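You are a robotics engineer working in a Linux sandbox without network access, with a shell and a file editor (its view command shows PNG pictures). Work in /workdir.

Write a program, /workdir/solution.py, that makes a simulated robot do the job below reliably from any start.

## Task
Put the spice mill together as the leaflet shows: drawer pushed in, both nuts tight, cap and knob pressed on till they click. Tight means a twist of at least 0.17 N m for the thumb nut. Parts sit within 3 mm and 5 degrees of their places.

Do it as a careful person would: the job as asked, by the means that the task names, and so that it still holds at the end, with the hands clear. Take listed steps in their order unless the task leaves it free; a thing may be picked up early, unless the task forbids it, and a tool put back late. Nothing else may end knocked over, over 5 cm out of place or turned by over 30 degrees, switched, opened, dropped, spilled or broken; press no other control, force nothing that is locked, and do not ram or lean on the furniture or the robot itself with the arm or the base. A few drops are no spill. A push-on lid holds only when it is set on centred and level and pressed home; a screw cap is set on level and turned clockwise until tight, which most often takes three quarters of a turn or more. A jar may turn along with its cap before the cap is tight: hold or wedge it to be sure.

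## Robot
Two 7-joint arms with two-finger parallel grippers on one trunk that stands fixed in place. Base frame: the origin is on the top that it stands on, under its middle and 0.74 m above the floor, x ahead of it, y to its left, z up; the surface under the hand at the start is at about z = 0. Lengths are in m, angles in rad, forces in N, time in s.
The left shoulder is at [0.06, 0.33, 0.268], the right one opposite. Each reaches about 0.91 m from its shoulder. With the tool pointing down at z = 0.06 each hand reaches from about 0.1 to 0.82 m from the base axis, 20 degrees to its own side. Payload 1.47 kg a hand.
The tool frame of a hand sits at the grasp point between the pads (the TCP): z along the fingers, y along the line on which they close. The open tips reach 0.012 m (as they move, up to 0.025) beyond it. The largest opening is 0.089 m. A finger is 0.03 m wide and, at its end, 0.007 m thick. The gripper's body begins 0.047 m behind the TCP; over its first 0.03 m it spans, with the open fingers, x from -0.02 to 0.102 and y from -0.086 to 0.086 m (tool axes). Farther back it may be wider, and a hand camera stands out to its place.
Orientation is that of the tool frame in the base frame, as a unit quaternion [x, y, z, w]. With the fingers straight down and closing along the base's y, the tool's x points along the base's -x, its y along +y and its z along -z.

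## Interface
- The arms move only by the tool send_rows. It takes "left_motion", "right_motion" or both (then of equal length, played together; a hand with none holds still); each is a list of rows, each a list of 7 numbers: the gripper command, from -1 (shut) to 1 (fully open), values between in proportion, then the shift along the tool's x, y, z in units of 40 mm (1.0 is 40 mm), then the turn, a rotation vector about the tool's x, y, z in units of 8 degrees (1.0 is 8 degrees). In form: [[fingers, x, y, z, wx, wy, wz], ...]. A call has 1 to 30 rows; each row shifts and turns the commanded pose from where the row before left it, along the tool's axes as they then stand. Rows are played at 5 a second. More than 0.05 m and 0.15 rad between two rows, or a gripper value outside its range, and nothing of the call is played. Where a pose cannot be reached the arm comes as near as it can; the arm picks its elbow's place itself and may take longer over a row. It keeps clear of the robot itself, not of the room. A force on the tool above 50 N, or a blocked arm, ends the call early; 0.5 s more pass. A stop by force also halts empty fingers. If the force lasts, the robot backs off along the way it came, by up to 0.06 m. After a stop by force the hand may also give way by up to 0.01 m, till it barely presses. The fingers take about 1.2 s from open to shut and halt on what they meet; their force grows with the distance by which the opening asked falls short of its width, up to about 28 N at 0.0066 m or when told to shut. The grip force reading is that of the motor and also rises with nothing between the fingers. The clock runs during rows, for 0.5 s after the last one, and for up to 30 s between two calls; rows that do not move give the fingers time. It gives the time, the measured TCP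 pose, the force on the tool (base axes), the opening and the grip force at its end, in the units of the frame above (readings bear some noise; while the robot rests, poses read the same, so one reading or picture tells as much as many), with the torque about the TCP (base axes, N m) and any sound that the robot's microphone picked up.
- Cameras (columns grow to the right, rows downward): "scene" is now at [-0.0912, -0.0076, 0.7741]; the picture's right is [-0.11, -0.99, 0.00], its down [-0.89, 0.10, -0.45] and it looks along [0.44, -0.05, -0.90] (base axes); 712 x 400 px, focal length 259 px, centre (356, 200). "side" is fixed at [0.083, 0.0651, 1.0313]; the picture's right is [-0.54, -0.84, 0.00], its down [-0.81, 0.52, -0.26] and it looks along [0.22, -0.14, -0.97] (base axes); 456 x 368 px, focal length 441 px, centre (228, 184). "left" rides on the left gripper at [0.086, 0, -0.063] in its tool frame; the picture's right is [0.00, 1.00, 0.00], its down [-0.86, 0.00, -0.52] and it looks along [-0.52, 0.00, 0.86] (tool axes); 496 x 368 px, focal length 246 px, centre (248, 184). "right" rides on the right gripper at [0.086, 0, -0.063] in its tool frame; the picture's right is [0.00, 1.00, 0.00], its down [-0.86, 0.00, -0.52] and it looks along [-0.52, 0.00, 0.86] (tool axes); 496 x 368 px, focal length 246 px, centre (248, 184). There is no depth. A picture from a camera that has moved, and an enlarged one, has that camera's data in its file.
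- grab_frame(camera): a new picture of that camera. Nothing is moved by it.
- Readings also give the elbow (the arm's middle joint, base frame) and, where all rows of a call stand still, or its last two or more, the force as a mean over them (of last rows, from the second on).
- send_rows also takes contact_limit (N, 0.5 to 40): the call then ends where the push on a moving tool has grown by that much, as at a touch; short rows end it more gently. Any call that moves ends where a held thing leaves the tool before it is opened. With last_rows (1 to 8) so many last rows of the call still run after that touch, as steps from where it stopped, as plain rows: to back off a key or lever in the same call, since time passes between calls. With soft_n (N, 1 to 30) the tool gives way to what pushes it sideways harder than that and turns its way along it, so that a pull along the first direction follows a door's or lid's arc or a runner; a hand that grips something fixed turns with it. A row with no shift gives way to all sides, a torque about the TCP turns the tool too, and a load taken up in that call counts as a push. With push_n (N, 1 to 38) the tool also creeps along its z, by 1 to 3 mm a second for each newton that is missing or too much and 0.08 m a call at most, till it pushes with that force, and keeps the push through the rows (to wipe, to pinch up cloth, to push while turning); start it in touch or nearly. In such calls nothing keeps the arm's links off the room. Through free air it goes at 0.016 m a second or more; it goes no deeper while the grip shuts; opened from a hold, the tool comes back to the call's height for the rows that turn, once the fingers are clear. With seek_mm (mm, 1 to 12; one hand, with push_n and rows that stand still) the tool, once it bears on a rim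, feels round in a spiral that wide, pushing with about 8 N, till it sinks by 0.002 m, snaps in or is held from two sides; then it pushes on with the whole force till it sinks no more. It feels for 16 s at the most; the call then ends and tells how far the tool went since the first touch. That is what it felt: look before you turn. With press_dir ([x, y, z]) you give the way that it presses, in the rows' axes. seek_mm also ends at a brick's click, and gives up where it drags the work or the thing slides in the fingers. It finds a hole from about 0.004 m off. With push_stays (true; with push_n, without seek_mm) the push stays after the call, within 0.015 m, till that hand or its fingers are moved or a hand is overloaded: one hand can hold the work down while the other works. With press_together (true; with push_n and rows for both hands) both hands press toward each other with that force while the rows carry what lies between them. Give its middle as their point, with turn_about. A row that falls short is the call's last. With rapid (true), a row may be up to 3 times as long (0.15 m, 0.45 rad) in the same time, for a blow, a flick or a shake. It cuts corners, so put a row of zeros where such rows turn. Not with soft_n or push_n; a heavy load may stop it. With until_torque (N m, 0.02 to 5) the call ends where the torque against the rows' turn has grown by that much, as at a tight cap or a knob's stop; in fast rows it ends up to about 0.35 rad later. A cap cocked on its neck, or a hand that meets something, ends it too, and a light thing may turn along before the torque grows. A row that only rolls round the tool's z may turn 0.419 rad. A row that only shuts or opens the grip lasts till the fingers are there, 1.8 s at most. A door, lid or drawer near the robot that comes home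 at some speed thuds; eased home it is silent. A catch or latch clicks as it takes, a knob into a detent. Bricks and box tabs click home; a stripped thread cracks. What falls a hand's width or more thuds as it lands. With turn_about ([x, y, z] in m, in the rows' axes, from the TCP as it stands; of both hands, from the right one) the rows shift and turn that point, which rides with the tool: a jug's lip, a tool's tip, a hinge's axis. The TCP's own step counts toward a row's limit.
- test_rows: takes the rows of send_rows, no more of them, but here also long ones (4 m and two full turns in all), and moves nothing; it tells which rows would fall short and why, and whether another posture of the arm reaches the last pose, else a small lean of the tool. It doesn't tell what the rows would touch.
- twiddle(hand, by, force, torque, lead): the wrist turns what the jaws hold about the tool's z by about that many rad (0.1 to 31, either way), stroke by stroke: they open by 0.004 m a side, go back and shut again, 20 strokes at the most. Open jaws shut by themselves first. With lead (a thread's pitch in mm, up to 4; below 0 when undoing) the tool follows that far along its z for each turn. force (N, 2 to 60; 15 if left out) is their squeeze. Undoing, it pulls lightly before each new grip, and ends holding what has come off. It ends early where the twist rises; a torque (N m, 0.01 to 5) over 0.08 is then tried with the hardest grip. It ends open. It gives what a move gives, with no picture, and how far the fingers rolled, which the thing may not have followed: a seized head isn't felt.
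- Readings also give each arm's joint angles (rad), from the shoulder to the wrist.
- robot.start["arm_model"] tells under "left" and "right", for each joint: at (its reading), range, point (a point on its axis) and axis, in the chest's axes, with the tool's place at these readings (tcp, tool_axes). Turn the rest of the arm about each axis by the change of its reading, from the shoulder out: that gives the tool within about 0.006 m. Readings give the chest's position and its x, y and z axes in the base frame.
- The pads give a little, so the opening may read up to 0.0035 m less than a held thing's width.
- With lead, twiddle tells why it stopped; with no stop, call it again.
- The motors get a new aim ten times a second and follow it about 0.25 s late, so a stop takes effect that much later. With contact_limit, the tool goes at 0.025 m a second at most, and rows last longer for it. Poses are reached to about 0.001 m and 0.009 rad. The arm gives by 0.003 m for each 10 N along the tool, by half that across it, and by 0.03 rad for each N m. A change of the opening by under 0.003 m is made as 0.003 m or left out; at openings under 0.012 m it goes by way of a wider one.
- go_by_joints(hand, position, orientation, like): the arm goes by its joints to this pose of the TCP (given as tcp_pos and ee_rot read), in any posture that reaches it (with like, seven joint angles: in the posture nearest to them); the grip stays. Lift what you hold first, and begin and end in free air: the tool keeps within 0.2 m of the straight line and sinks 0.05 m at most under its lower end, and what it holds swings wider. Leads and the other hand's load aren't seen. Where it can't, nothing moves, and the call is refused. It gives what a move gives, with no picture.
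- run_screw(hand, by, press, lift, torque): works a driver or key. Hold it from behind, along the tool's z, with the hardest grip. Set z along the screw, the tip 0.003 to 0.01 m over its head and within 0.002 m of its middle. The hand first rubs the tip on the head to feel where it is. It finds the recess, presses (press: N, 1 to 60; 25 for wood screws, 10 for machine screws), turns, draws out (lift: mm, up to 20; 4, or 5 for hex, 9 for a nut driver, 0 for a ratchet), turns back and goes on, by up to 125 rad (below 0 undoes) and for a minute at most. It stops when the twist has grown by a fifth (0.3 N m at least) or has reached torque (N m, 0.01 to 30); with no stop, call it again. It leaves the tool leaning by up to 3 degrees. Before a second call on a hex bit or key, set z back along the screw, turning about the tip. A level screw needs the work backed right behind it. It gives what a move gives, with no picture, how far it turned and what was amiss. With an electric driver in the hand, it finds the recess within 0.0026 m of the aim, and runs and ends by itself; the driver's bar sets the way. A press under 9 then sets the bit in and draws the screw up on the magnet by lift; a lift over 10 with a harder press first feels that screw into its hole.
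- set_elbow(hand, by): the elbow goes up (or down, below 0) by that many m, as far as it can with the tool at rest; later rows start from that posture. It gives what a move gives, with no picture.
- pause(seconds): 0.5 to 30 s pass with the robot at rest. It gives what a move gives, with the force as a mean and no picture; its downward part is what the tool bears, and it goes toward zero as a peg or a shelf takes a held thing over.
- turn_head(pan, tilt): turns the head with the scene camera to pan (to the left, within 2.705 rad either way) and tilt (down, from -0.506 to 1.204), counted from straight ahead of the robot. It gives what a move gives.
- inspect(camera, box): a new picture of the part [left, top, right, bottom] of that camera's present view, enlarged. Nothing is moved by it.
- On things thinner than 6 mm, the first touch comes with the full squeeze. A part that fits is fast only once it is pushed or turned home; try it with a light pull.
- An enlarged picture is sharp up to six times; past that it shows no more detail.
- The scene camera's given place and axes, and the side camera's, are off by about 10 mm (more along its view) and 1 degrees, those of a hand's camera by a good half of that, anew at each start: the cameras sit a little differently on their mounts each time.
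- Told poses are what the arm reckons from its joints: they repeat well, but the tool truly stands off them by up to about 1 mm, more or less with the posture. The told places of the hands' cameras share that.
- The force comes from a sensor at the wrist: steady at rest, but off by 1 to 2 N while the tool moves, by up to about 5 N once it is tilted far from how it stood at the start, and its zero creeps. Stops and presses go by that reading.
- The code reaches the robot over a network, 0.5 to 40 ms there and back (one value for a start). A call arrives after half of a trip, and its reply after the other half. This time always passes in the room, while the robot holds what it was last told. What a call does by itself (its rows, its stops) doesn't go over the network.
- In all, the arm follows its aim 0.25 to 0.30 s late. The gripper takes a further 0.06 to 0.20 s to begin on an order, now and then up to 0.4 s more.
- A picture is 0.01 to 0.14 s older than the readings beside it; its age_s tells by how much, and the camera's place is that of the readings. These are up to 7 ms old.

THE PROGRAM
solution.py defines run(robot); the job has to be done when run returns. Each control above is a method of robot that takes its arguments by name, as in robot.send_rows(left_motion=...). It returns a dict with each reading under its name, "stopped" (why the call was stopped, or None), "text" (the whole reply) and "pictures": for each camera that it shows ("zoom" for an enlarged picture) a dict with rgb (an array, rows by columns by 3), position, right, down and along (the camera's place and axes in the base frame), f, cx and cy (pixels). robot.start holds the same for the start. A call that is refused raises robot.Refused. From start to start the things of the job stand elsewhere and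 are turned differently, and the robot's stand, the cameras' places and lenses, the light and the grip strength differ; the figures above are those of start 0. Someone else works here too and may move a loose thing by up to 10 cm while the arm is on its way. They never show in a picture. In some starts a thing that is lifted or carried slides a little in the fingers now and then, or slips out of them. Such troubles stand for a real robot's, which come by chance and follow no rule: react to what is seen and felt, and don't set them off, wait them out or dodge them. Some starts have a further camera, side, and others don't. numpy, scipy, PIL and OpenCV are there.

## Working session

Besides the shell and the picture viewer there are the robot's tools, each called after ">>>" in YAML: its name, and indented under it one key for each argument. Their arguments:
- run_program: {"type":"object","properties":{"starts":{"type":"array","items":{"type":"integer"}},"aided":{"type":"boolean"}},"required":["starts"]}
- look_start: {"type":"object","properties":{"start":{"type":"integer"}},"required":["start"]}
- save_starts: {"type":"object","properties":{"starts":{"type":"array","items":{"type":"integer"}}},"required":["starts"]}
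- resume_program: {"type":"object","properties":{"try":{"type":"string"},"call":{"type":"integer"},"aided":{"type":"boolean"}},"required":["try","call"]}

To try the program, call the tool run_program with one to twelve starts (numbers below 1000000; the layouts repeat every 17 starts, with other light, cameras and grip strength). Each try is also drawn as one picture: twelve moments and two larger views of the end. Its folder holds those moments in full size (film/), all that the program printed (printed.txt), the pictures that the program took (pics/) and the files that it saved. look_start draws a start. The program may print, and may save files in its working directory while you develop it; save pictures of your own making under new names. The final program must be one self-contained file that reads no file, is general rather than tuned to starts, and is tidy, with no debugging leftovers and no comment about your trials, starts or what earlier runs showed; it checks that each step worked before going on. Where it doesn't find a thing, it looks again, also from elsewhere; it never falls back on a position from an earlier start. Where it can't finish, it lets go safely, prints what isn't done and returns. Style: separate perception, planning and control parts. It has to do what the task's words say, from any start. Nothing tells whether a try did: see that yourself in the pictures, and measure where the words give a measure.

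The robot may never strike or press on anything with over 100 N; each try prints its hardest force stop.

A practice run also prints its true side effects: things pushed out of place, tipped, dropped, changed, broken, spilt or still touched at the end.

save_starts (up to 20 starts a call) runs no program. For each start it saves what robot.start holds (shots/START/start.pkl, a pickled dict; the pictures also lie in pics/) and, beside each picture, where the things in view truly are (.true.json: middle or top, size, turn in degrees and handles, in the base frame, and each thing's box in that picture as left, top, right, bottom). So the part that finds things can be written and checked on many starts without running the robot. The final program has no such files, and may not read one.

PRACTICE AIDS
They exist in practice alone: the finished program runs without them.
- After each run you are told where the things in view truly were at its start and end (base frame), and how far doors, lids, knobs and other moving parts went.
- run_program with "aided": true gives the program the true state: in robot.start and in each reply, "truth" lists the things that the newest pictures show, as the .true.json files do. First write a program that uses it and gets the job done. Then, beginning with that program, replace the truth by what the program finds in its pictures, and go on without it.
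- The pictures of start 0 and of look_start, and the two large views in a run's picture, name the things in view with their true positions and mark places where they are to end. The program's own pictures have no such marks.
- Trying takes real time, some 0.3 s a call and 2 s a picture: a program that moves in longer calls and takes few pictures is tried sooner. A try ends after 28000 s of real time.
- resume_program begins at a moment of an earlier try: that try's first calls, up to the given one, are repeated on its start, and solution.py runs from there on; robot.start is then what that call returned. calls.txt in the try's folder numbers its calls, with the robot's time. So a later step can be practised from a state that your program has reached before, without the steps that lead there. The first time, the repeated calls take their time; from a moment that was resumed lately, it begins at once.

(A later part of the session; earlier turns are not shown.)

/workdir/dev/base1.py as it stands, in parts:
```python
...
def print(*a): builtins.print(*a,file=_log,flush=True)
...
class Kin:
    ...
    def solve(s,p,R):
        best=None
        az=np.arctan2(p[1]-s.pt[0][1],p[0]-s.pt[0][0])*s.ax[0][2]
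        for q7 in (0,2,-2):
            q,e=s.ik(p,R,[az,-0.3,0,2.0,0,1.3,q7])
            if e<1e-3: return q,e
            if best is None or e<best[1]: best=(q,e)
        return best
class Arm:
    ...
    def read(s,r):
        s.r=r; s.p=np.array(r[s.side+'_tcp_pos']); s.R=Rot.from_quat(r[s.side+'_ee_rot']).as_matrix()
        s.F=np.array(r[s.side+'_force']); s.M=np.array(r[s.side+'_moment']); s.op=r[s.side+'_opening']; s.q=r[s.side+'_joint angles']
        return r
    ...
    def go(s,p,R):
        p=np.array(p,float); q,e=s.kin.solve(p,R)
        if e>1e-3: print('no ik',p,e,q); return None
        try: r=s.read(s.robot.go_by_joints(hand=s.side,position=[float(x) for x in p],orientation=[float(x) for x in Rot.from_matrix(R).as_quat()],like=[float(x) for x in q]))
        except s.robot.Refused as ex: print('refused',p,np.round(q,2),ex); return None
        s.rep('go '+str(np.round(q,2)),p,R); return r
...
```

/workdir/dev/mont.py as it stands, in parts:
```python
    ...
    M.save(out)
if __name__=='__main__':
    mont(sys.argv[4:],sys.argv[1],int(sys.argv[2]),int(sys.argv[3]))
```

View /workdir/pics/m.png

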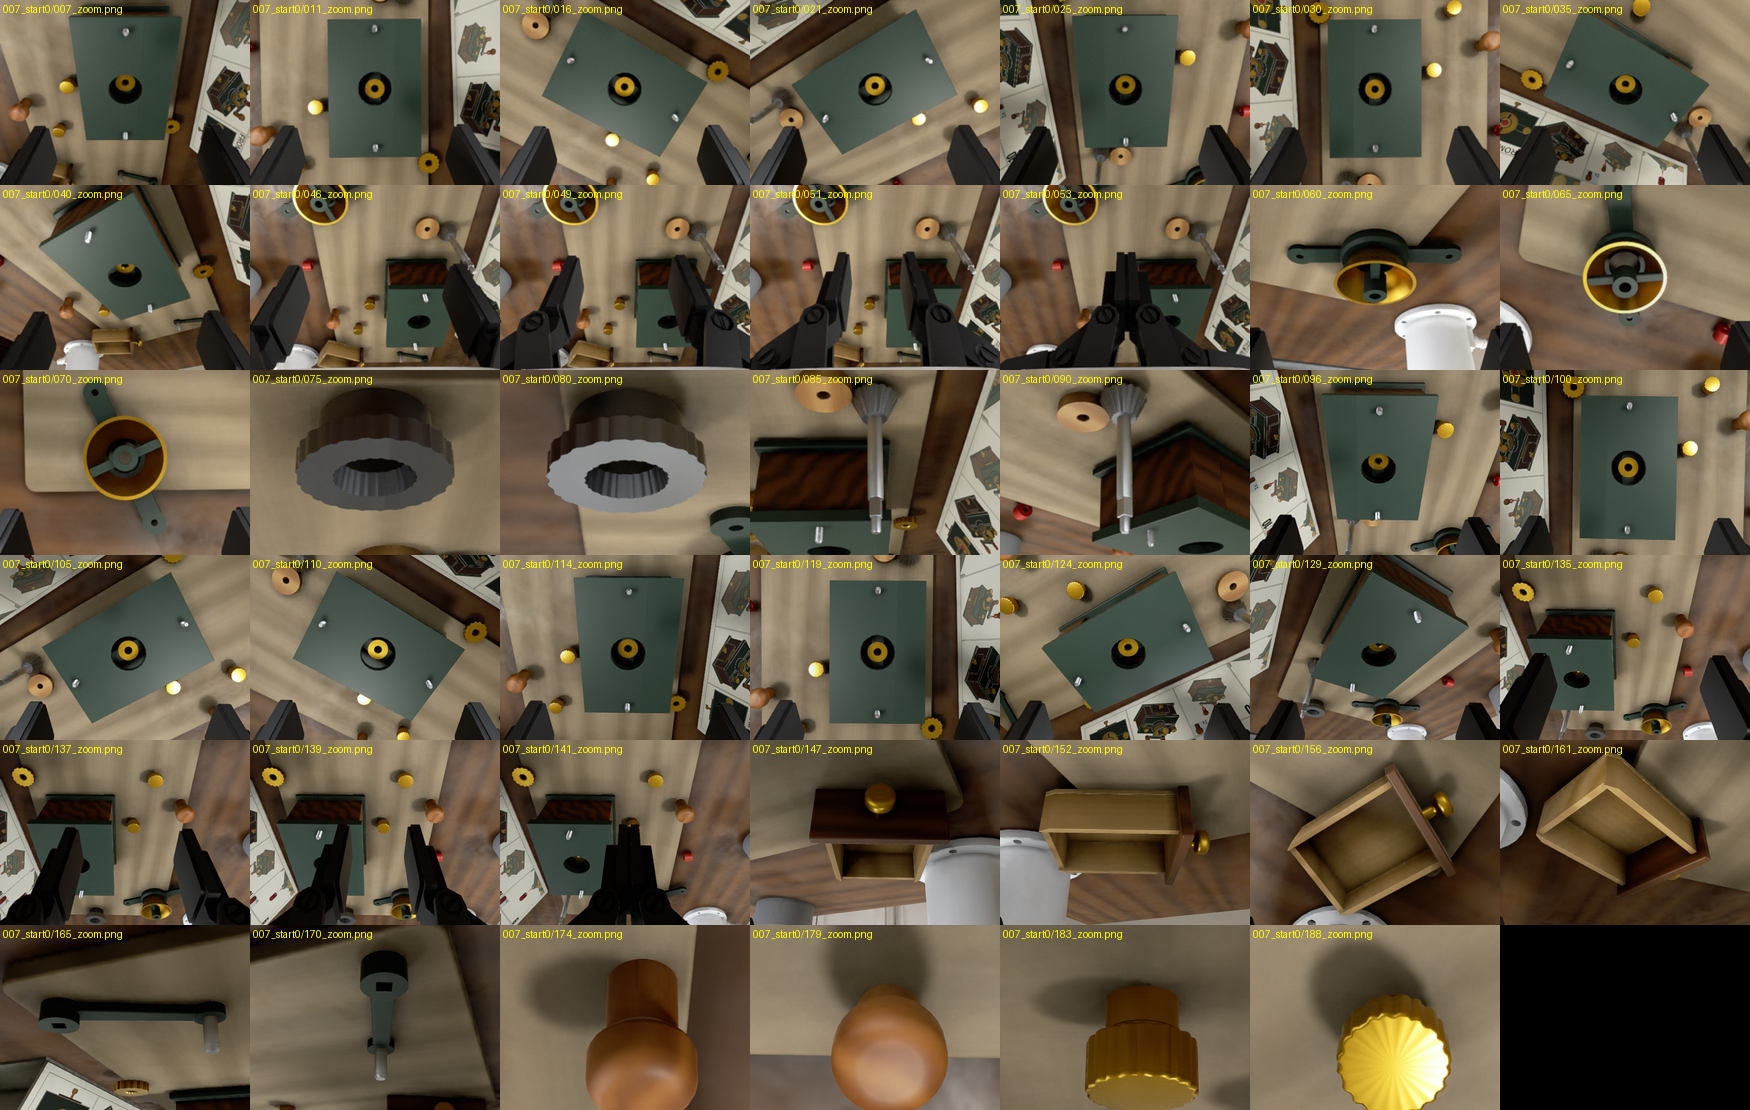

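```bash
mkdir -p /workdir/src; cd /workdir/src; cat > a_geometry.py <<'EOF'
# ======================================================================================
# Geometry: rotations, poses and meshes
# ======================================================================================
MM = 0.001
DEG = np.pi / 180
EX, EY, EZ = np.eye(3)


def norm(v):
    return float(np.sqrt(np.dot(v, v)))


def unit(v):
    return np.asarray(v, float) / max(norm(v), 1e-12)


def wrap(angle, period=2 * np.pi):
    return (angle + period / 2) % period - period / 2


def heading(angle):
    return np.array([np.cos(angle), np.sin(angle), 0.0])


def azimuth(v):
    return float(np.arctan2(v[1], v[0]))


def turn(vector):
    """Rotation matrix of a rotation vector."""
    return cv2.Rodrigues(np.asarray(vector, float))[0]


def turn_vector(matrix):
    return Rotation.from_matrix(matrix).as_rotvec()


def turn_between(a, b):
    """The least rotation that takes the direction a to the direction b."""
    a, b = unit(a), unit(b)
    axis = np.cross(a, b)
    if norm(axis) < 1e-9:
        return np.eye(3) if a @ b > 0 else turn(np.pi * unit(np.cross(a, [0.3, 0.8, 0.5])))
    return turn(unit(axis) * np.arctan2(norm(axis), a @ b))


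class Pose:
    """A frame: its origin p and its axes, the columns of R."""

    def __init__(self, p=(0, 0, 0), R=None):
        self.p = np.array(p, float)
        self.R = np.eye(3) if R is None else np.array(R, float)

    def __mul__(self, other):
        return Pose(self.p + self.R @ other.p, self.R @ other.R)

    def __call__(self, points):
        return np.asarray(points, float) @ self.R.T + self.p

    def inverse(self):
        return Pose(-self.p @ self.R, self.R.T)

    def local(self, points):
        return (np.asarray(points, float) - self.p) @ self.R

    def shifted(self, by):
        return Pose(self.p + by, self.R)

    def raised(self, by):
        return Pose(self.p + by * EZ, self.R)

    def turned(self, vector, about=None):
        """Turned by a rotation vector in base axes, about its origin or a given point."""
        R = turn(vector)
        about = self.p if about is None else np.asarray(about, float)
        return Pose(about + R @ (self.p - about), R @ self.R)

    def stepped(self, step):
        return Pose(self.p + step[:3], turn(step[3:6]) @ self.R)

    def step_to(self, other):
        return np.r_[other.p - self.p, turn_vector(other.R @ self.R.T)]

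    def toward(self, other, share):
        return self.stepped(self.step_to(other) * share)

    @property
    def yaw(self):
        return azimuth(self.R[:, 0])

    @property
    def tilt(self):
        return float(np.arccos(np.clip(self.R[2, 2], -1, 1)))


def level(p, yaw=0.0):
    return Pose(p, turn(yaw * EZ))


def lathe(profile, material, at=(0, 0, 0), axis=EZ, sides=32):
    """A solid of revolution; the (r, z) profile, in mm, runs counter-clockwise."""
    angles = np.arange(sides) * 2 * np.pi / sides
    points, rings, faces, materials = [], [], [], []
    for r, z in profile:
        count = sides if r > 0 else 1
        rings.append(len(points) + np.arange(sides) % count)
        points += [(r * np.cos(a), r * np.sin(a), z) for a in angles[:count]]
    for k in range(len(profile)):
        low, high = rings[k], rings[(k + 1) % len(profile)]
        for i in range(sides):
            j = (i + 1) % sides
            for face in ((low[i], low[j], high[j]), (low[i], high[j], high[i])):
                if len(set(face)) == 3:
                    faces.append(face)
                    materials.append(material)
    return (np.array(points) @ turn_between(EZ, axis).T + at) * MM, faces, materials


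def prism(outline, low, high, material):
    """An upright prism over a convex counter-clockwise outline, in mm."""
    n = len(outline)
    points = [(x, y, z) for z in (low, high) for x, y in outline]
    faces = [(0, i + 1, i) for i in range(1, n - 1)] + [(n, n + i, n + i + 1) for i in range(1, n - 1)]
    for i in range(n):
        j = (i + 1) % n
        faces += [(i, j, n + j), (i, n + j, n + i)]
    return np.array(points, float) * MM, faces, [material] * len(faces)


def block(xs, ys, zs, material):
    (x0, x1), (y0, y1) = sorted(xs), sorted(ys)
    return prism([(x0, y0), (x1, y0), (x1, y1), (x0, y1)], *zs, material)


def cylinder(radius, low, high, material, at=(0, 0, 0), bore=0.0, axis=EZ, sides=32):
    return lathe([(bore, low), (radius, low), (radius, high), (bore, high)], material, at, axis, sides)


class Mesh:
    """Solids joined to one body, with the edges and the surface points that pictures show of it."""

    def __init__(self, *solids):
        starts = np.cumsum([0] + [len(s[0]) for s in solids])
        self.points = np.vstack([s[0] for s in solids])
        self.faces = np.vstack([np.array(s[1]) + k for s, k in zip(solids, starts)])
        self.materials = np.concatenate([s[2] for s in solids])
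        corners = self.points[self.faces]
        cross = np.cross(corners[:, 1] - corners[:, 0], corners[:, 2] - corners[:, 0])
        self.areas = np.linalg.norm(cross, axis=1) / 2
        self.normals = cross / np.maximum(2 * self.areas, 1e-15)[:, None]
        self.offsets = np.einsum("ij,ij->i", self.normals, corners[:, 0])
        ends = np.sort(np.stack([self.faces, np.roll(self.faces, -1, 1)], -1).reshape(-1, 2), 1)
        order = np.lexsort(ends.T)
        self.edges, self.beside = ends[order[::2]], order.reshape(-1, 2) // 3
        self.creases = np.einsum("ij,ij->i", *self.normals[self.beside.T]) < np.cos(33 * DEG)
        self.middle = (self.points.min(0) + self.points.max(0)) / 2
        self.radius = float(np.linalg.norm(self.points - self.middle, axis=1).max())

    def facing(self, eye):
        return self.normals @ eye > self.offsets

    def hides(self, eye, points, slack=0.4 * MM):
        """Which of the points lie behind this body as seen from the eye (all in its own frame)."""
        hidden = np.zeros(len(points), bool)
        rays = points - eye
        lengths = np.linalg.norm(rays, axis=1)
        rays = rays / lengths[:, None]
        along = rays @ (self.middle - eye)
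        near = np.flatnonzero((norm(self.middle - eye) ** 2 - along ** 2 < self.radius ** 2)
                              & (along - self.radius < lengths))
        front = self.facing(eye)
        if len(near) == 0 or not front.any():
            return hidden
        a, b, c = (self.points[self.faces[front]] - eye).transpose(1, 0, 2)
        inside = np.ones((len(near), len(a)), bool)
        for side in (np.cross(a, b), np.cross(b, c), np.cross(c, a)):
            inside &= rays[near].astype(np.float32) @ side.T.astype(np.float32) <= 0
        ray, face = np.nonzero(inside)
        normals = self.normals[front][face]
        slope = np.minimum(np.einsum("ij,ij->i", normals, rays[near[ray]]), -1e-9)
        depth = np.einsum("ij,ij->i", normals, a[face]) / slope
        hidden[near[ray[depth < lengths[near[ray]] - slack]]] = True
        return hidden

    def outline(self, eye, count):
        """Points spread over the edges seen from the eye: places, tangents and weights."""
        front = self.facing(eye)[self.beside]
        rim = front[:, 0] != front[:, 1]
        chosen = np.flatnonzero(rim | (self.creases & front[:, 0]))
        a, b = self.points[self.edges[chosen].T]
        ray = (a + b) / 2 - eye
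        seen = np.linalg.norm(np.cross(b - a, ray), axis=1) / np.einsum("ij,ij->i", ray, ray)
        total = np.cumsum(seen)
        marks = (np.arange(count) + 0.5) * total[-1] / count
        k = np.searchsorted(total, marks)
        share = 1 - (total[k] - marks) / seen[k]
        points = a[k] + (b - a)[k] * share[:, None]
        shown = ~self.hides(eye, points)
        self.last = (chosen[k][shown], share[shown])
        return points[shown], (b - a)[k][shown], np.where(rim[chosen[k]], 1.0, 0.5)[shown]

    def surface(self, count):
        """Points spread evenly over the surface, and the faces that they lie on."""
        total = np.cumsum(self.areas)
        face = np.searchsorted(total, (np.arange(count) + 0.5) * total[-1] / count)
        s, t = (np.arange(count)[:, None] * [0.7548777, 0.5698403] % 1).T
        s, t = np.where(s + t > 1, 1 - s, s), np.where(s + t > 1, 1 - t, t)
        a, b, c = self.points[self.faces[face]].transpose(1, 0, 2)
        return a + (b - a) * s[:, None] + (c - a) * t[:, None], face
EOF
cat > /workdir/dev/common.py <<'EOF'
import sys, json, pickle, glob, time, os
import numpy as np, cv2
from scipy.spatial.transform import Rotation
np.set_printoptions(precision=3,suppress=True,linewidth=170)
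def load(*names):
    for n in names: exec(compile(open('/workdir/src/'+n).read(),n,'exec'),globals())
def pic(path):
    d=json.load(open(path.replace('.png','.json')))
    d={k:(np.array(v) if isinstance(v,list) else v) for k,v in d.items()}
    d['rgb']=cv2.imread(path)[:,:,::-1].copy(); return d
def sheet(ims,out,cols=3,w=520):
    ims=[cv2.resize(i,(w,int(i.shape[0]*w/i.shape[1])),interpolation=cv2.INTER_AREA if i.shape[1]>w else cv2.INTER_CUBIC) for i in ims]
    h=max(i.shape[0] for i in ims); rows=(len(ims)+cols-1)//cols
    M=np.zeros((rows*h,cols*w,3),np.uint8)
    for k,i in enumerate(ims): M[(k//cols)*h:(k//cols)*h+i.shape[0],(k%cols)*w:(k%cols+1)*w]=i
    cv2.imwrite(out,M[:,:,::-1])
EOF
cat > /workdir/dev/fitdims.py <<'EOF'
import common; common.load('a_geometry.py')
from common import *
GREEN,BRASS,RED,WOOD,STEEL,DARK,PINE,BLACK=range(8)
class V:
    def __init__(s,d,cam):
        s.d=d; s.cam=cam; U,_,W=np.linalg.svd(np.array([d['right'],d['down'],d['along']]).T); s.told=Pose(d['position'],U@W)
        s.f=d['f']; s.c=np.array([d['cx'],d['cy']])-0.5; s.rgb=d['rgb']
        s.img=cv2.GaussianBlur(np.sqrt(d['rgb'].astype(np.float32)/255),(0,0),0.8); s.pose=s.told; s.own=np.zeros(6)
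    def set(s,corr): 
        s.pose=(s.told*Pose(corr[:3],turn(corr[3:]))).stepped(s.own)
    def proj(s,P):
        q=s.pose.local(P); return q[:,:2]/q[:,2:]*s.f+s.c,q
def match(v,P,T,L):
    uv,q=v.proj(P); t=v.proj(P+T*0.01)[0]-uv; t/=np.linalg.norm(t,axis=1)[:,None]+1e-12; n=np.c_[-t[:,1],t[:,0]]
    s=np.arange(-L-2,L+3); prof=0
    for k in (-1.5,0,1.5):
        g=(uv[:,None]+n[:,None]*s[None,:,None]+t[:,None]*k).astype(np.float32)
        prof=prof+cv2.remap(v.img,g[...,0],g[...,1],cv2.INTER_LINEAR,borderMode=cv2.BORDER_REPLICATE)/3
    e=np.linalg.norm(prof[:,2:]-prof[:,:-2],axis=2)/2
    pk=(e[:,1:-1]>=e[:,:-2])&(e[:,1:-1]>e[:,2:]); sc=np.where(pk,np.minimum(e[:,1:-1],0.04)*np.exp(-0.5*(s[2:-2]/(0.6*L))**2),0)
    k=sc.argmax(1); i=np.arange(len(k)); a,b,c=e[i,k],e[i,k+1],e[i,k+2]
    off=s[2:-2][k]+np.clip(0.5*(a-c)/np.minimum(a-2*b+c,-1e-9),-.5,.5)
    h,w=v.img.shape[:2]; ok=(uv>3).all(1)&(uv[:,0]<w-4)&(uv[:,1]<h-4)&(sc.max(1)>0)
    wgt=np.clip((b-0.005)/0.015,0,1)*ok
    g=np.c_[n*v.f/q[:,2:],-(n*q[:,:2]).sum(1)*v.f/q[:,2]**2]@v.pose.R.T
    return off,wgt,g,uv,n
def fit(build,dims,free,groups,corr,fitcam=False,sched=(14,10,8,6,4,3,3,2,2),own=(0.3e-3,0.0005),dimsig=3.0,count=500,verbose=True):
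    """groups: list of [pose, sig6, views]"""
    cams=sorted(corr); views=[v for g in groups for v in g[2]]
    nd=len(free); o_p=nd; o_c=o_p+6*len(groups); o_v=o_c+6*len(cams); N=o_v+6*len(views)
    d0=dict(dims); p0=[g[0] for g in groups]
    for L in sched:
        m=build(**dims); dm=[build(**{**dims,k:dims[k]+0.01}).points-m.points for k in free]
        H=np.zeros((N,N)); b=np.zeros(N); rs=[]; vi=0
        for gi,(pose,sig,vs) in enumerate(groups):
            for v in vs:
                v.set(corr[v.cam]); eye=pose.local(v.pose.p); P,T,w0=m.outline(eye,count); e,sh=m.last
                X=pose(P); off,w,g,uv,n=match(v,X,T@pose.R.T,L)
                J=np.zeros((len(X),N))
                for k in range(nd): J[:,k]=(((dm[k][m.edges[e,0]]*(1-sh[:,None])+dm[k][m.edges[e,1]]*sh[:,None])@pose.R.T)*g).sum(1)/0.01
                J[:,o_p+6*gi:o_p+6*gi+6]=np.c_[g,np.cross(X-pose.p,g)]
                Jc=-np.c_[g,np.cross(X-v.pose.p,g)]; ci=cams.index(v.cam)
                J[:,o_c+6*ci:o_c+6*ci+6]=np.c_[Jc[:,:3]@v.pose.R,Jc[:,3:]@v.pose.R]; J[:,o_v+6*vi:o_v+6*vi+6]=Jc
                w=w*w0/(1+(off/(0.35*L))**2)**2/(0.35*L)**2*0.3
                H+=J.T@(J*w[:,None]); b+=J.T@(w*off); rs.append(np.median(np.abs(off[w>0])) if (w>0).any() else -1); v.dbg=(uv,n,off,w)
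                so=np.r_[[own[0]]*3,[own[1]]*3]; sl=slice(o_v+6*vi,o_v+6*vi+6); H[sl,sl]+=np.diag(so**-2); b[sl]-=v.own/so**2; vi+=1
            sl=slice(o_p+6*gi,o_p+6*gi+6); sig=np.array(sig); H[sl,sl]+=np.diag(sig**-2.); b[sl]-=p0[gi].step_to(pose)/sig**2
        for k,name in enumerate(free): H[k,k]+=dimsig**-2; b[k]-=(dims[name]-d0[name])/dimsig**2
        for ci,c in enumerate(cams):
            sl=slice(o_c+6*ci,o_c+6*ci+6); sig=np.r_[[.005]*3,[.01]*3] if fitcam else np.full(6,1e-7)
            H[sl,sl]+=np.diag(sig**-2); 
            if fitcam: b[sl]-=corr[c]/sig**2
        x=np.linalg.solve(H,b)
        for k,name in enumerate(free): dims[name]+=x[k]
        for gi,g in enumerate(groups): g[0]=g[0].stepped(x[o_p+6*gi:o_p+6*gi+6])
        for ci,c in enumerate(cams): corr[c]=corr[c]+x[o_c+6*ci:o_c+6*ci+6]
        for vi,v in enumerate(views): v.own=v.own+x[o_v+6*vi:o_v+6*vi+6]
    sd=np.sqrt(np.diag(np.linalg.inv(H)))
    if verbose:
        print('res',np.round(rs,2)); print(' '.join(f'{k}={dims[k]:.2f}({sd[i]:.2f})' for i,k in enumerate(free)))
        for g in groups: print('pose',g[0].p*1000,round(g[0].yaw/DEG,2),round(g[0].tilt/DEG,2))
    for v in views: v.set(corr[v.cam])
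def draw(v,m,pose,k=2,gamma=0.7):
    im=cv2.resize((255*(v.rgb/255.)**gamma).astype(np.uint8),None,fx=k,fy=k,interpolation=cv2.INTER_CUBIC)
    P,T,w=m.outline(pose.local(v.pose.p),900); uv,_=v.proj(pose(P))
    for p in uv: cv2.circle(im,(int(((p[0]+.5)*k-.5)*16),int(((p[1]+.5)*k-.5)*16)),20,(255,0,255),-1,cv2.LINE_AA,4)
    return im
def case(W=90,Dp=60,top=75,tt=8,bt=6,ww=84,wd=54,hole=21,sx=74,sr=3,sh=91,bz=55,br=11,bh=4.5,ow=41,oh=46,bw=90,bd=60):
    s=[block((-bw,bw),(-bd,bd),(0,bt),GREEN),block((-ww,-ow),(-wd,wd),(bt,top-tt),DARK),block((ow,ww),(-wd,wd),(bt,top-tt),DARK),block((-ow,ow),(-wd,-wd+6),(oh,top-tt),DARK),block((-ow,ow),(wd-6,wd),(bt,top-tt),DARK)]
    pts,f,mt=lathe([(hole,top-tt),(99,top-tt),(99,top),(hole,top)],GREEN)
    r=np.hypot(pts[:,0],pts[:,1]); out=r>0.09; k=np.arange(len(pts))%32; a=k*np.pi/16; d=np.c_[np.cos(a),np.sin(a)]; d/=np.abs(d).max(1)[:,None]
    pts[out,:2]=(d*[W*MM,Dp*MM])[out]; s.append((pts,f,mt))
    s+=[lathe([(0,top),(sr,top),(sr,sh-1),(sr-1,sh),(0,sh)],STEEL,(x,0,0),sides=16) for x in(-sx,sx)]+[cylinder(br,bz-8,bz,BRASS,bore=bh)]
    return Mesh(*s)
def defaults(f):
    import inspect; return {k:float(p.default) for k,p in inspect.signature(f).parameters.items()}
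def data(run):
    return [(t,side,op,V(z,side)) for t,side,op,z in pickle.load(open(f'/workdir/runs/{run}/data.pkl','rb'))]
if __name__=='__main__':
  for run in ('007_start0','007_start17'):
    D=data(run); vs=[v for t,s,o,v in D if t=='case']; corr={'left':np.zeros(6),'right':np.zeros(6)}; dims=defaults(case)
    G=[[level([.38,-.03,.012],-np.pi/2),[.003,.003,.001,.002,.002,.02],vs]]
    fit(case,dims,['top'],G,corr,True,sched=(24,24,18,14,10,8))
    fit(case,dims,list(dims),G,corr,True,own=(0.5e-3,0.001))
    print({k:np.r_[c[:3]*1000,c[3:]/DEG] for k,c in corr.items()})
    print(np.array([np.r_[v.own[:3]*1000,v.own[3:]/DEG] for v in vs]))
    pickle.dump(corr,open(f'/workdir/dev/corr_{run}.pkl','wb'))
    if run.endswith('t0'): sheet([draw(v,case(**dims),G[0][0]) for v in [vs[i] for i in (0,2,7,15)]],'/workdir/pics/m.png',2,800)
EOF
cd /workdir/dev; time python3 fitdims.py
```

```text
res [0.75 0.43 0.65 0.54 0.49 0.51 1.12 1.08 1.72 0.94 1.3  1.05 0.68 0.82 1.25 1.84]
top=75.03(0.68)
pose [379.936 -30.104  12.127] -90.08 0.05
res [0.28 0.21 0.22 0.17 0.28 0.22 0.54 0.31 0.22 0.17 0.19 0.34 0.23 0.19 0.29 0.24]
W=88.00(0.80) Dp=59.03(0.54) top=76.12(0.79) tt=8.92(0.26) bt=6.95(0.91) ww=82.31(0.76) wd=54.77(0.51) hole=21.33(0.20) sx=74.14(0.69) sr=2.98(0.09) sh=89.13(0.92) bz=56.75(0.79) br=13.61(0.15) bh=4.66(0.14) ow=41.75(0.66) oh=46.00(3.00) bw=89.66(0.85) bd=59.22(0.57)
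pose [379.874 -29.948  13.126] -90.12 0.17
{'left': array([-0.778,  3.173, -9.749, -0.45 ,  0.229,  0.498]), 'right': array([-1.854, -4.612, -0.137,  0.411, -0.363, -0.491])}
[[ 0.051  0.112 -0.017  0.007 -0.001 -0.002]
 [-0.022  0.281  0.211  0.02   0.001 -0.   ]
 [-0.063  0.141  0.021  0.007  0.001 -0.002]
 [-0.073  0.111 -0.087  0.006  0.003 -0.004]
 [ 0.009  0.029  0.039  0.014  0.001  0.   ]
 [-0.121  0.153  0.312  0.012  0.006 -0.004]
 [ 0.05   0.257 -0.16   0.014  0.001  0.005]
 [-0.199 -0.075 -0.095  0.007  0.006 -0.   ]
 [-0.041 -0.381  0.063 -0.009  0.002 -0.001]
 [ 0.183  0.271 -0.031  0.019 -0.01   0.001]
 [-0.104 -0.007 -0.149  0.005  0.004  0.007]
 [-0.027 -0.038 -0.178  0.004 -0.018  0.009]
 [-0.002 -0.266 -0.136 -0.014  0.    -0.014]
 [ 0.127 -0.209  0.106 -0.012 -0.007  0.002]
 [-0.092  0.041 -0.314  0.001  0.011 -0.005]
 [ 0.325 -0.424  0.163 -0.015 -0.01   0.005]]
res [0.89 0.53 0.83 0.79 0.78 0.56 0.94 0.95 0.88 0.66 0.8  0.48 0.73 0.56 0.97 1.3 ]
top=76.03(0.66)
pose [379.744 -29.796  12.586] -89.73 0.03
res [0.37 0.18 0.18 0.16 0.28 0.21 0.3  0.31 0.3  0.23 0.17 0.29 0.32 0.17 0.29 0.26]
W=88.15(0.79) Dp=59.09(0.53) top=77.28(0.76) tt=9.12(0.26) bt=8.71(0.77) ww=82.46(0.75) wd=54.98(0.50) hole=21.43(0.20) sx=74.21(0.67) sr=2.93(0.09) sh=90.23(0.88) bz=57.71(0.75) br=13.49(0.15) bh=4.87(0.14) ow=41.90(0.56) oh=46.00(3.00) bw=88.90(0.84) bd=58.35(0.55)
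pose [379.718 -29.641  12.659] -89.78 0.05
{'left': array([-1.17 , -2.544,  3.858, -0.07 , -0.005,  0.143]), 'right': array([ 4.592, -2.772, -6.449, -0.662, -0.029,  0.246])}
[[-0.074  0.09  -0.064 -0.003  0.    -0.013]
 [ 0.068  0.508  0.105  0.033 -0.005  0.002]
 [ 0.098  0.218 -0.018  0.013 -0.006 -0.001]
 [-0.076  0.283 -0.231  0.017 -0.002 -0.005]
 [-0.133  0.108  0.446  0.011  0.009  0.009]
 [-0.153  0.143  0.093  0.011  0.008  0.001]
 [ 0.149  0.308 -0.201  0.012  0.001  0.011]
 [-0.159 -0.013  0.02  -0.006  0.006 -0.008]
 [ 0.153 -0.391 -0.077 -0.009 -0.007 -0.002]
 [ 0.098 -0.048  0.074 -0.001 -0.007  0.002]
 [ 0.009 -0.159  0.103 -0.004  0.001 -0.001]
 [-0.084 -0.224 -0.062 -0.009 -0.013  0.008]
 [ 0.047 -0.239  0.047 -0.016 -0.003 -0.014]
 [ 0.029 -0.272  0.035 -0.016 -0.001  0.004]
 [ 0.001 -0.143 -0.154 -0.012  0.01  -0.007]
 [ 0.03  -0.174 -0.135 -0.007  0.003  0.009]]
real	0m5.381s
user	0m8.509s
sys	0m0.589s
```

View /workdir/pics/m.png

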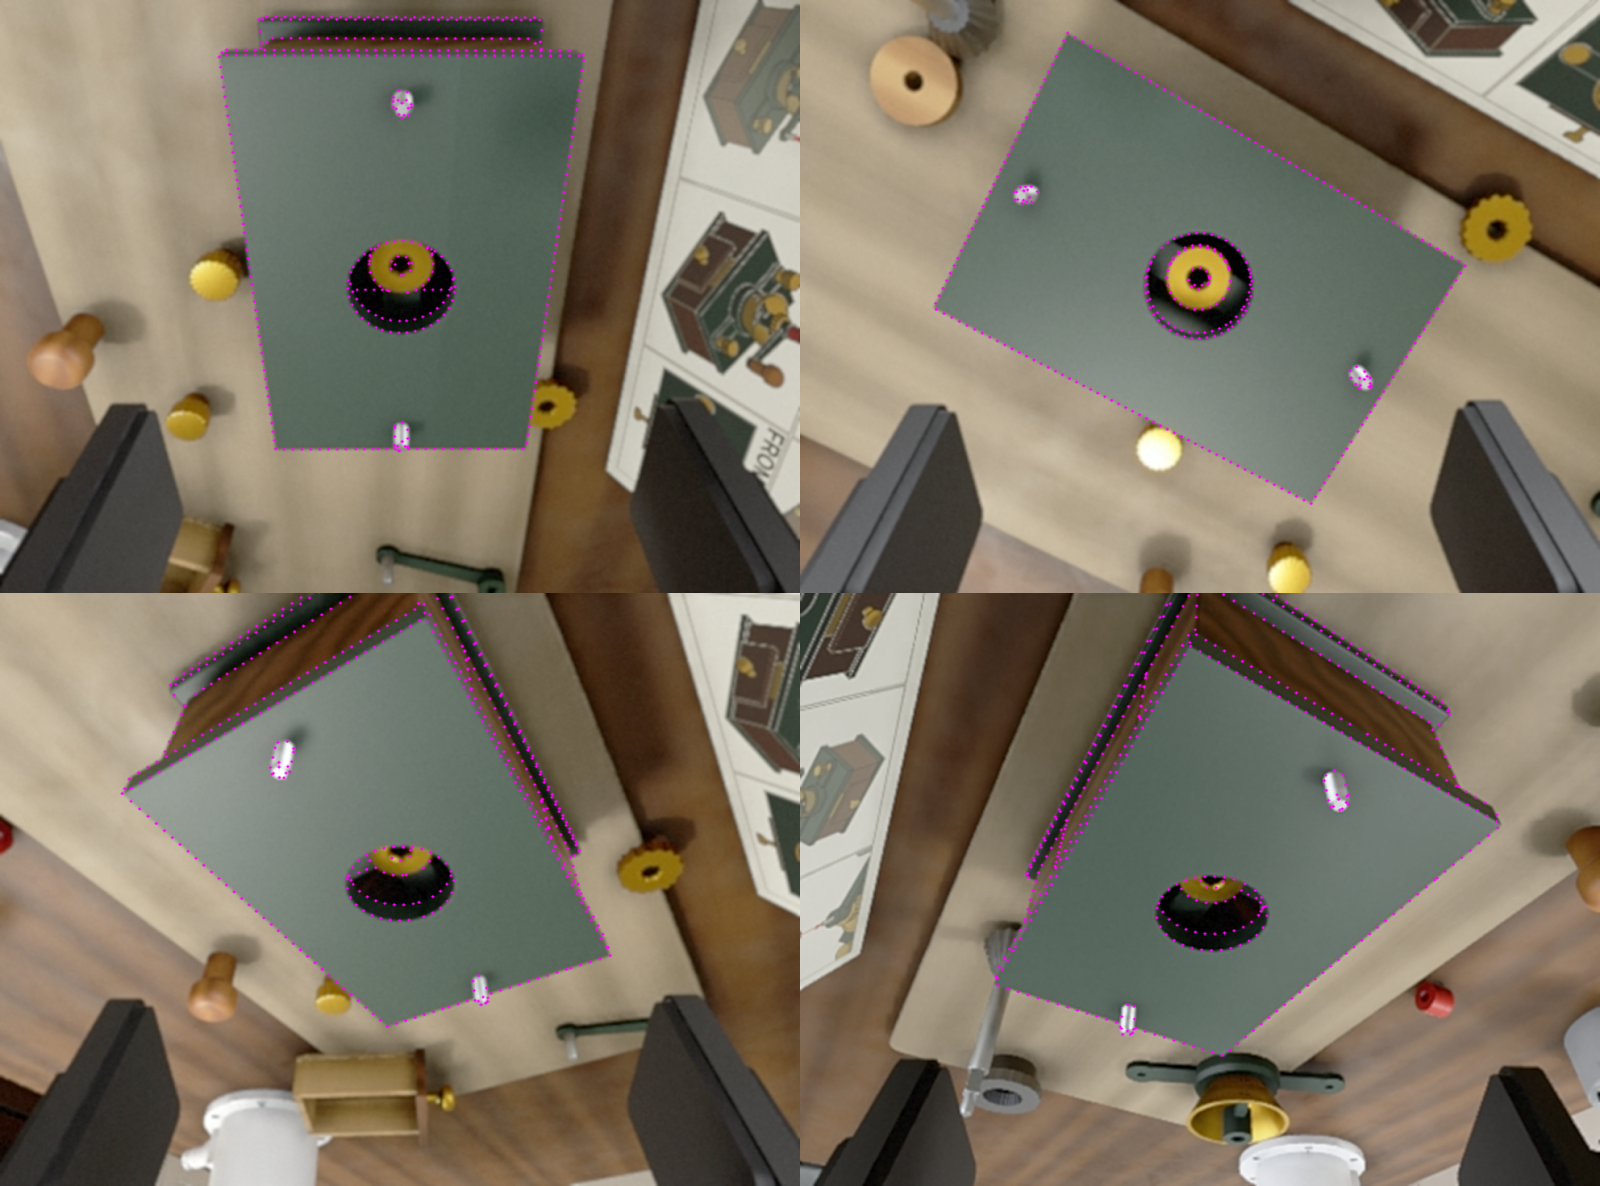

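```bash
cd /workdir/dev; cat > t.py <<'EOF'
from fitdims import *
D=data('007_start0'); F=[(o,v) for t,s,o,v in D if t=='fingers']
print([o for o,v in F])
sheet([(255*(F[i][1].rgb/255.)**0.5).astype(np.uint8) for i in (0,1,2,3)],'/workdir/pics/m.png',2,800)
EOF
python3 t.py
```

```text
[0.0887, 0.06, 0.0348, 0.0, 0.0887, 0.06, 0.0348, 0.0]
```

View /workdir/pics/m.png

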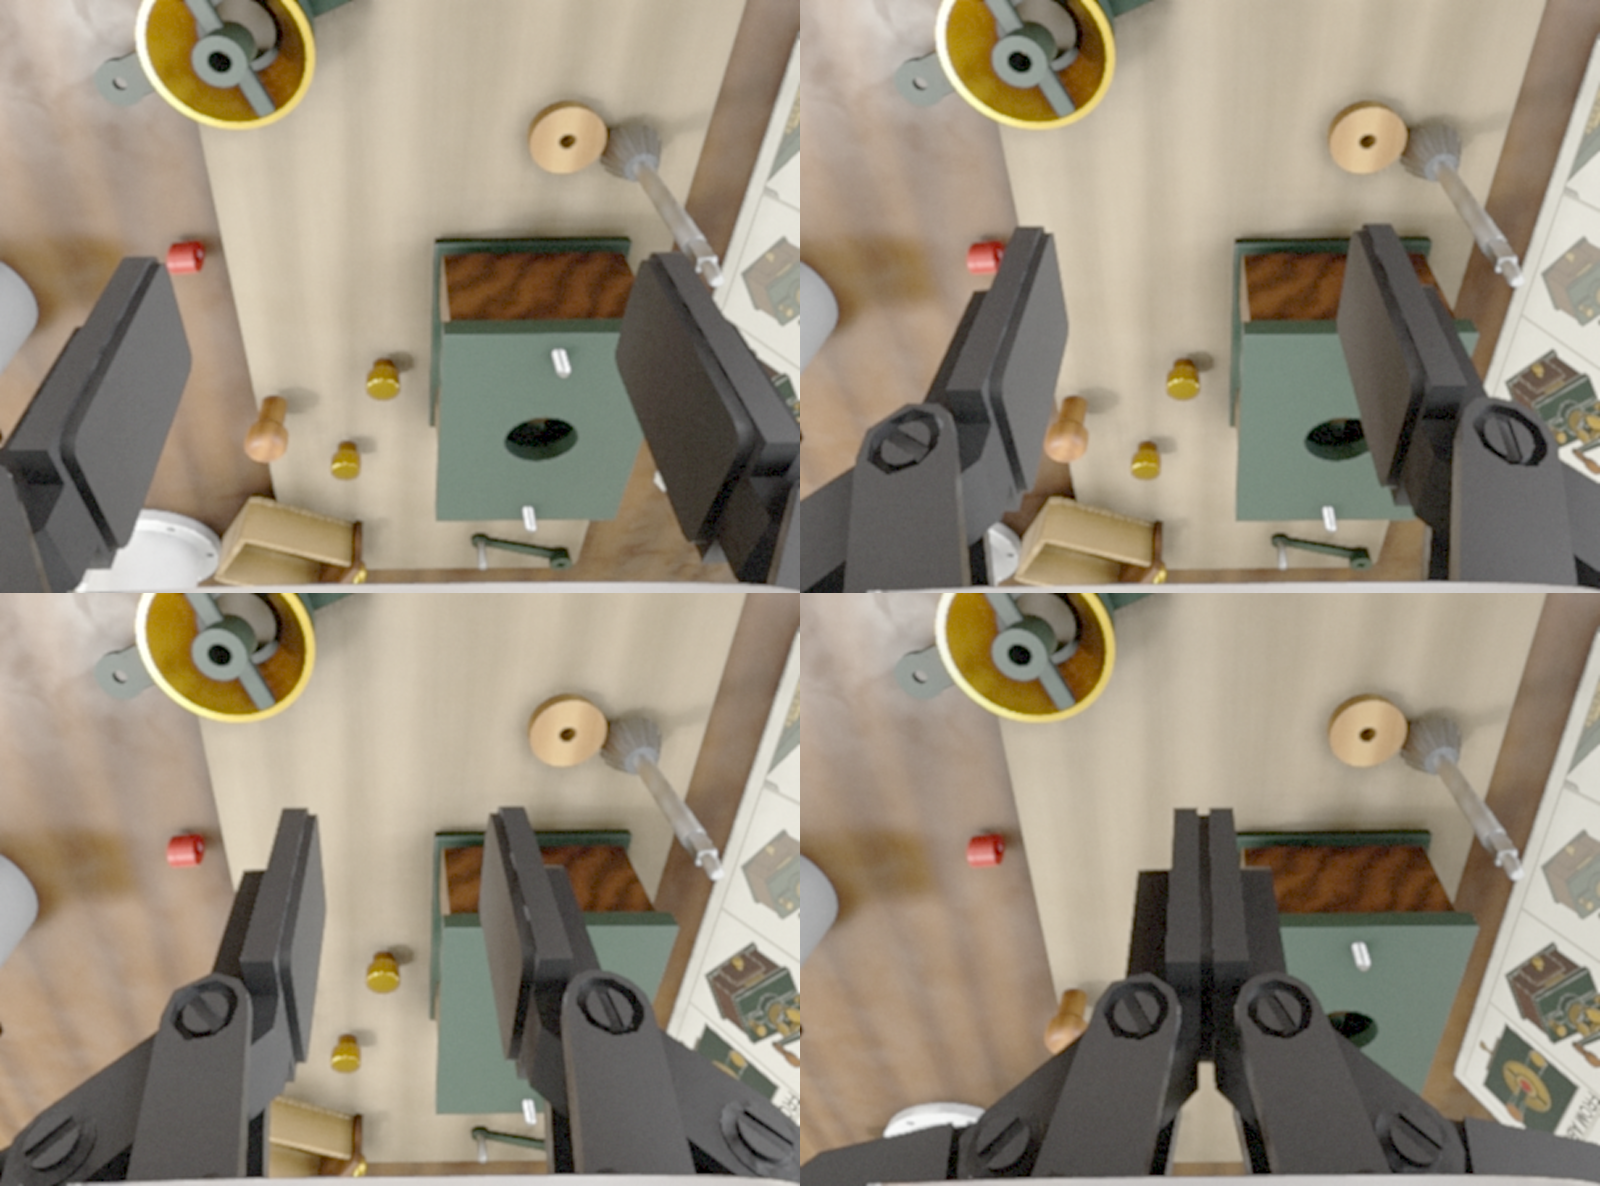

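```bash
cd /workdir/dev; python3 - <<'EOF'
import re
s=open('fitdims.py').read()
s=s.replace("""        m=build(**dims); dm=[build(**{**dims,k:dims[k]+0.01}).points-m.points for k in free]
""","""        cache={}
""").replace("""        for gi,(pose,sig,vs) in enumerate(groups):
""","""        for gi,G in enumerate(groups):
            pose,sig,vs=G[:3]; bf=G[3] if len(G)>3 else build
            if bf not in cache:
                m=bf(**dims); cache[bf]=(m,[bf(**{**dims,k:dims[k]+0.01}).points-m.points for k in free])
            m,dm=cache[bf]
""").replace("so=np.r_[[own[0]]*3,[own[1]]*3];","so=np.r_[[own[0]]*3,[own[1]]*3] if not getattr(v,'fixed',0) else np.full(6,1e-6);")
s=s.replace("bw=90,bd=60):","bw=90,bd=60,**k):").replace("for k,p in inspect.signature(f).parameters.items()}","for k,p in inspect.signature(f).parameters.items() if isinstance(p.default,(int,float))}")
s=s.replace("for g in groups: print('pose'","for g in groups[:4]: print('pose'")
open('fitdims.py','w').write(s)
EOF
cat > t.py <<'EOF'
from fitdims import *
M=[]
for s in range(17):
    d=pickle.load(open(f'/workdir/shots/{s}/start.pkl','rb'))
    for side in('left','right'):
        T=Pose(d[side+'_tcp_pos'],Rotation.from_quat(d[side+'_ee_rot']).as_matrix()); v=V(d['pictures'][side],side); m=T.inverse()*v.told; M.append(np.r_[m.p*1000,m.R[:,2]*1000,m.R[:,0]*1000])
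print(np.mean(M,0),np.std(M,0))
EOF
python3 t.py
cat > fitfing.py <<'EOF'
from fitdims import *
a=np.arcsin(0.5157); MOUNT=Pose([0.086,0,-0.063],np.array([[0,1,0],[-np.cos(a),0,-np.sin(a)],[-np.sin(a),0,np.cos(a)]]).T)
def finger_build(op):
    def f(tip=12.0,fw=16.0,pw=15.0,pt=2.0,ft=7.0,ptip=1.0,gap=0.0,bk=14.0,bz0=18.0,bw2=10.0,fl=40.,off=8.9,**k):
        h=op*500; z=tip+np.sqrt(55**2-(h-off)**2)-np.sqrt(55**2-(44.35-off)**2); h=h+gap
        s=[]
        for g in(-1,1):
            s+=[block((-pw,pw),(g*h,g*(h+pt)),(z-fl+2,z-ptip),BLACK),block((-fw,fw),(g*(h+pt),g*(h+ft)),(z-fl,z),BLACK),block((-bw2,bw2),(g*(h+ft),g*(h+bk)),(z-fl,z-bz0),BLACK)]
        m=Mesh(*s); m.creases[:]=False
        old=m.outline
        def outline(eye,count):
            P,T,w=old(eye,count); w=w*(P[:,2]>(z-27)*MM); return P,T,w
        m.outline=outline
        return m
    return f
if __name__=='__main__':
    corr={};G=[];FG=[]
    dims=defaults(case); dims.update(W=89,Dp=59.5,top=77,tt=9,bt=8,ww=83,wd=55,hole=21.4,sx=74.5,bz=58,br=13.6,bh=4.7); fd=defaults(finger_build(0)); dims.update(fd)
    for run in ('007_start0','007_start17'):
        D=data(run); c=pickle.load(open(f'corr_{run}.pkl','rb'))
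        for t,s,o,v in D: v.cam=run+s
        for s in c: corr[run+s]=c[s]
        G.append([level([.38,-.03,.012],-np.pi/2),[.003,.003,.0005,.002,.002,.02],[v for t,s,o,v in D if t=='case']])
        for t,s,o,v in D:
            if t=='fingers': v.fixed=1; FG.append([v.told*MOUNT.inverse(),[1e-6]*6,[v],finger_build(o)])
    fit(None,dims,['tip'],FG,corr,False,sched=(16,12,8,8))
    fit(None,dims,list(fd),FG,corr,False,sched=(6,5,4))
    fit(case,dims,list(dims),G+FG,corr,True,own=(0.5e-3,0.001),sched=(6,5,4,3,3,2,2,2))
    for k,c in corr.items(): print(k,np.r_[c[:3]*1000,c[3:]/DEG])
    for g in G: print(np.array([np.r_[v.own[:3]*1000,v.own[3:]/DEG] for v in g[2]]).std(0))
    pickle.dump(corr,open('corr.pkl','wb'))
    sheet([draw(g[2][0],g[3](**dims),g[0],gamma=.5) for g in [FG[i] for i in (0,2,13,15)]],'/workdir/pics/m.png',2,800)
EOF
python3 fitfing.py
```

```text
[  86.38     0.008  -63.077 -517.108   -0.166  855.918   -0.094  999.999    0.138] [0.573 0.357 0.712 1.083 1.194 0.654 0.792 0.001 1.282]
res [1.73 0.86 0.91 2.79 1.66 1.01 0.6  3.33 1.93 1.16 1.04 3.66 1.02 0.94 1.   3.12]
tip=11.22(0.15)
pose [299.861 199.816 219.88 ] 89.74 179.87
pose [299.856 199.816 219.88 ] 89.73 179.87
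pose [299.861 199.816 219.88 ] 89.74 179.87
pose [299.861 199.819 219.776] 89.74 179.87
res [1.01 0.75 0.98 2.1  1.15 0.86 0.62 2.97 1.61 0.78 0.51 3.05 0.72 0.82 0.69 2.23]
tip=9.79(0.29) fw=16.38(0.22) pw=15.08(0.14) pt=1.83(0.10) ft=6.60(0.12) ptip=-1.29(0.31) gap=0.29(0.05) bk=12.62(0.26) bz0=17.21(0.60) bw2=10.83(0.61) fl=40.00(3.00) off=9.03(0.26)
pose [299.861 199.816 219.88 ] 89.74 179.87
pose [299.856 199.816 219.88 ] 89.73 179.87
pose [299.861 199.816 219.88 ] 89.74 179.87
pose [299.861 199.819 219.776] 89.74 179.87
res [0.39 0.22 0.26 0.22 0.33 0.29 0.49 0.3  0.25 0.16 0.18 0.36 0.2  0.18 0.22 0.21 0.37 0.21 0.22 0.16 0.23 0.21 0.27 0.34 0.27 0.24 0.19 0.34 0.24 0.2  0.24 0.32 0.54
 0.42 0.4  0.84 0.35 0.5  0.27 0.85 0.29 0.41 0.34 0.31 0.3  0.45 0.29 0.73]
W=87.56(0.14) Dp=58.72(0.10) top=77.66(0.46) tt=9.00(0.17) bt=8.87(0.61) ww=81.84(0.19) wd=54.63(0.14) hole=21.25(0.05) sx=73.78(0.14) sr=2.96(0.06) sh=90.36(0.54) bz=58.32(0.51) br=13.47(0.06) bh=4.75(0.10) ow=41.80(0.38) oh=46.00(3.00) bw=89.40(0.20) bd=59.22(0.16) tip=10.34(0.49) fw=15.53(0.15) pw=15.00(0.09) pt=1.73(0.07) ft=6.86(0.07) ptip=-1.45(0.19) gap=0.11(0.04) bk=12.46(0.08) bz0=16.34(0.23) bw2=9.59(0.18) fl=40.00(3.00) off=9.13(0.14)
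pose [379.926 -29.975  11.821] -90.01 0.13
pose [379.729 -29.684  12.33 ] -89.93 0.04
pose [299.861 199.816 219.88 ] 89.74 179.87
pose [299.856 199.816 219.88 ] 89.73 179.87
007_start0left [-1.43   3.695 -8.203 -0.338  0.404  0.415]
007_start0right [-1.795 -4.257  0.449  0.458 -0.398 -0.617]
007_start17left [-1.095 -2.335  5.827 -0.028  0.003  0.29 ]
007_start17right [ 5.04  -2.661 -5.438 -0.673 -0.132  0.38 ]
[0.099 0.183 0.36  0.01  0.008 0.006]
[0.115 0.26  0.347 0.017 0.006 0.007]
```

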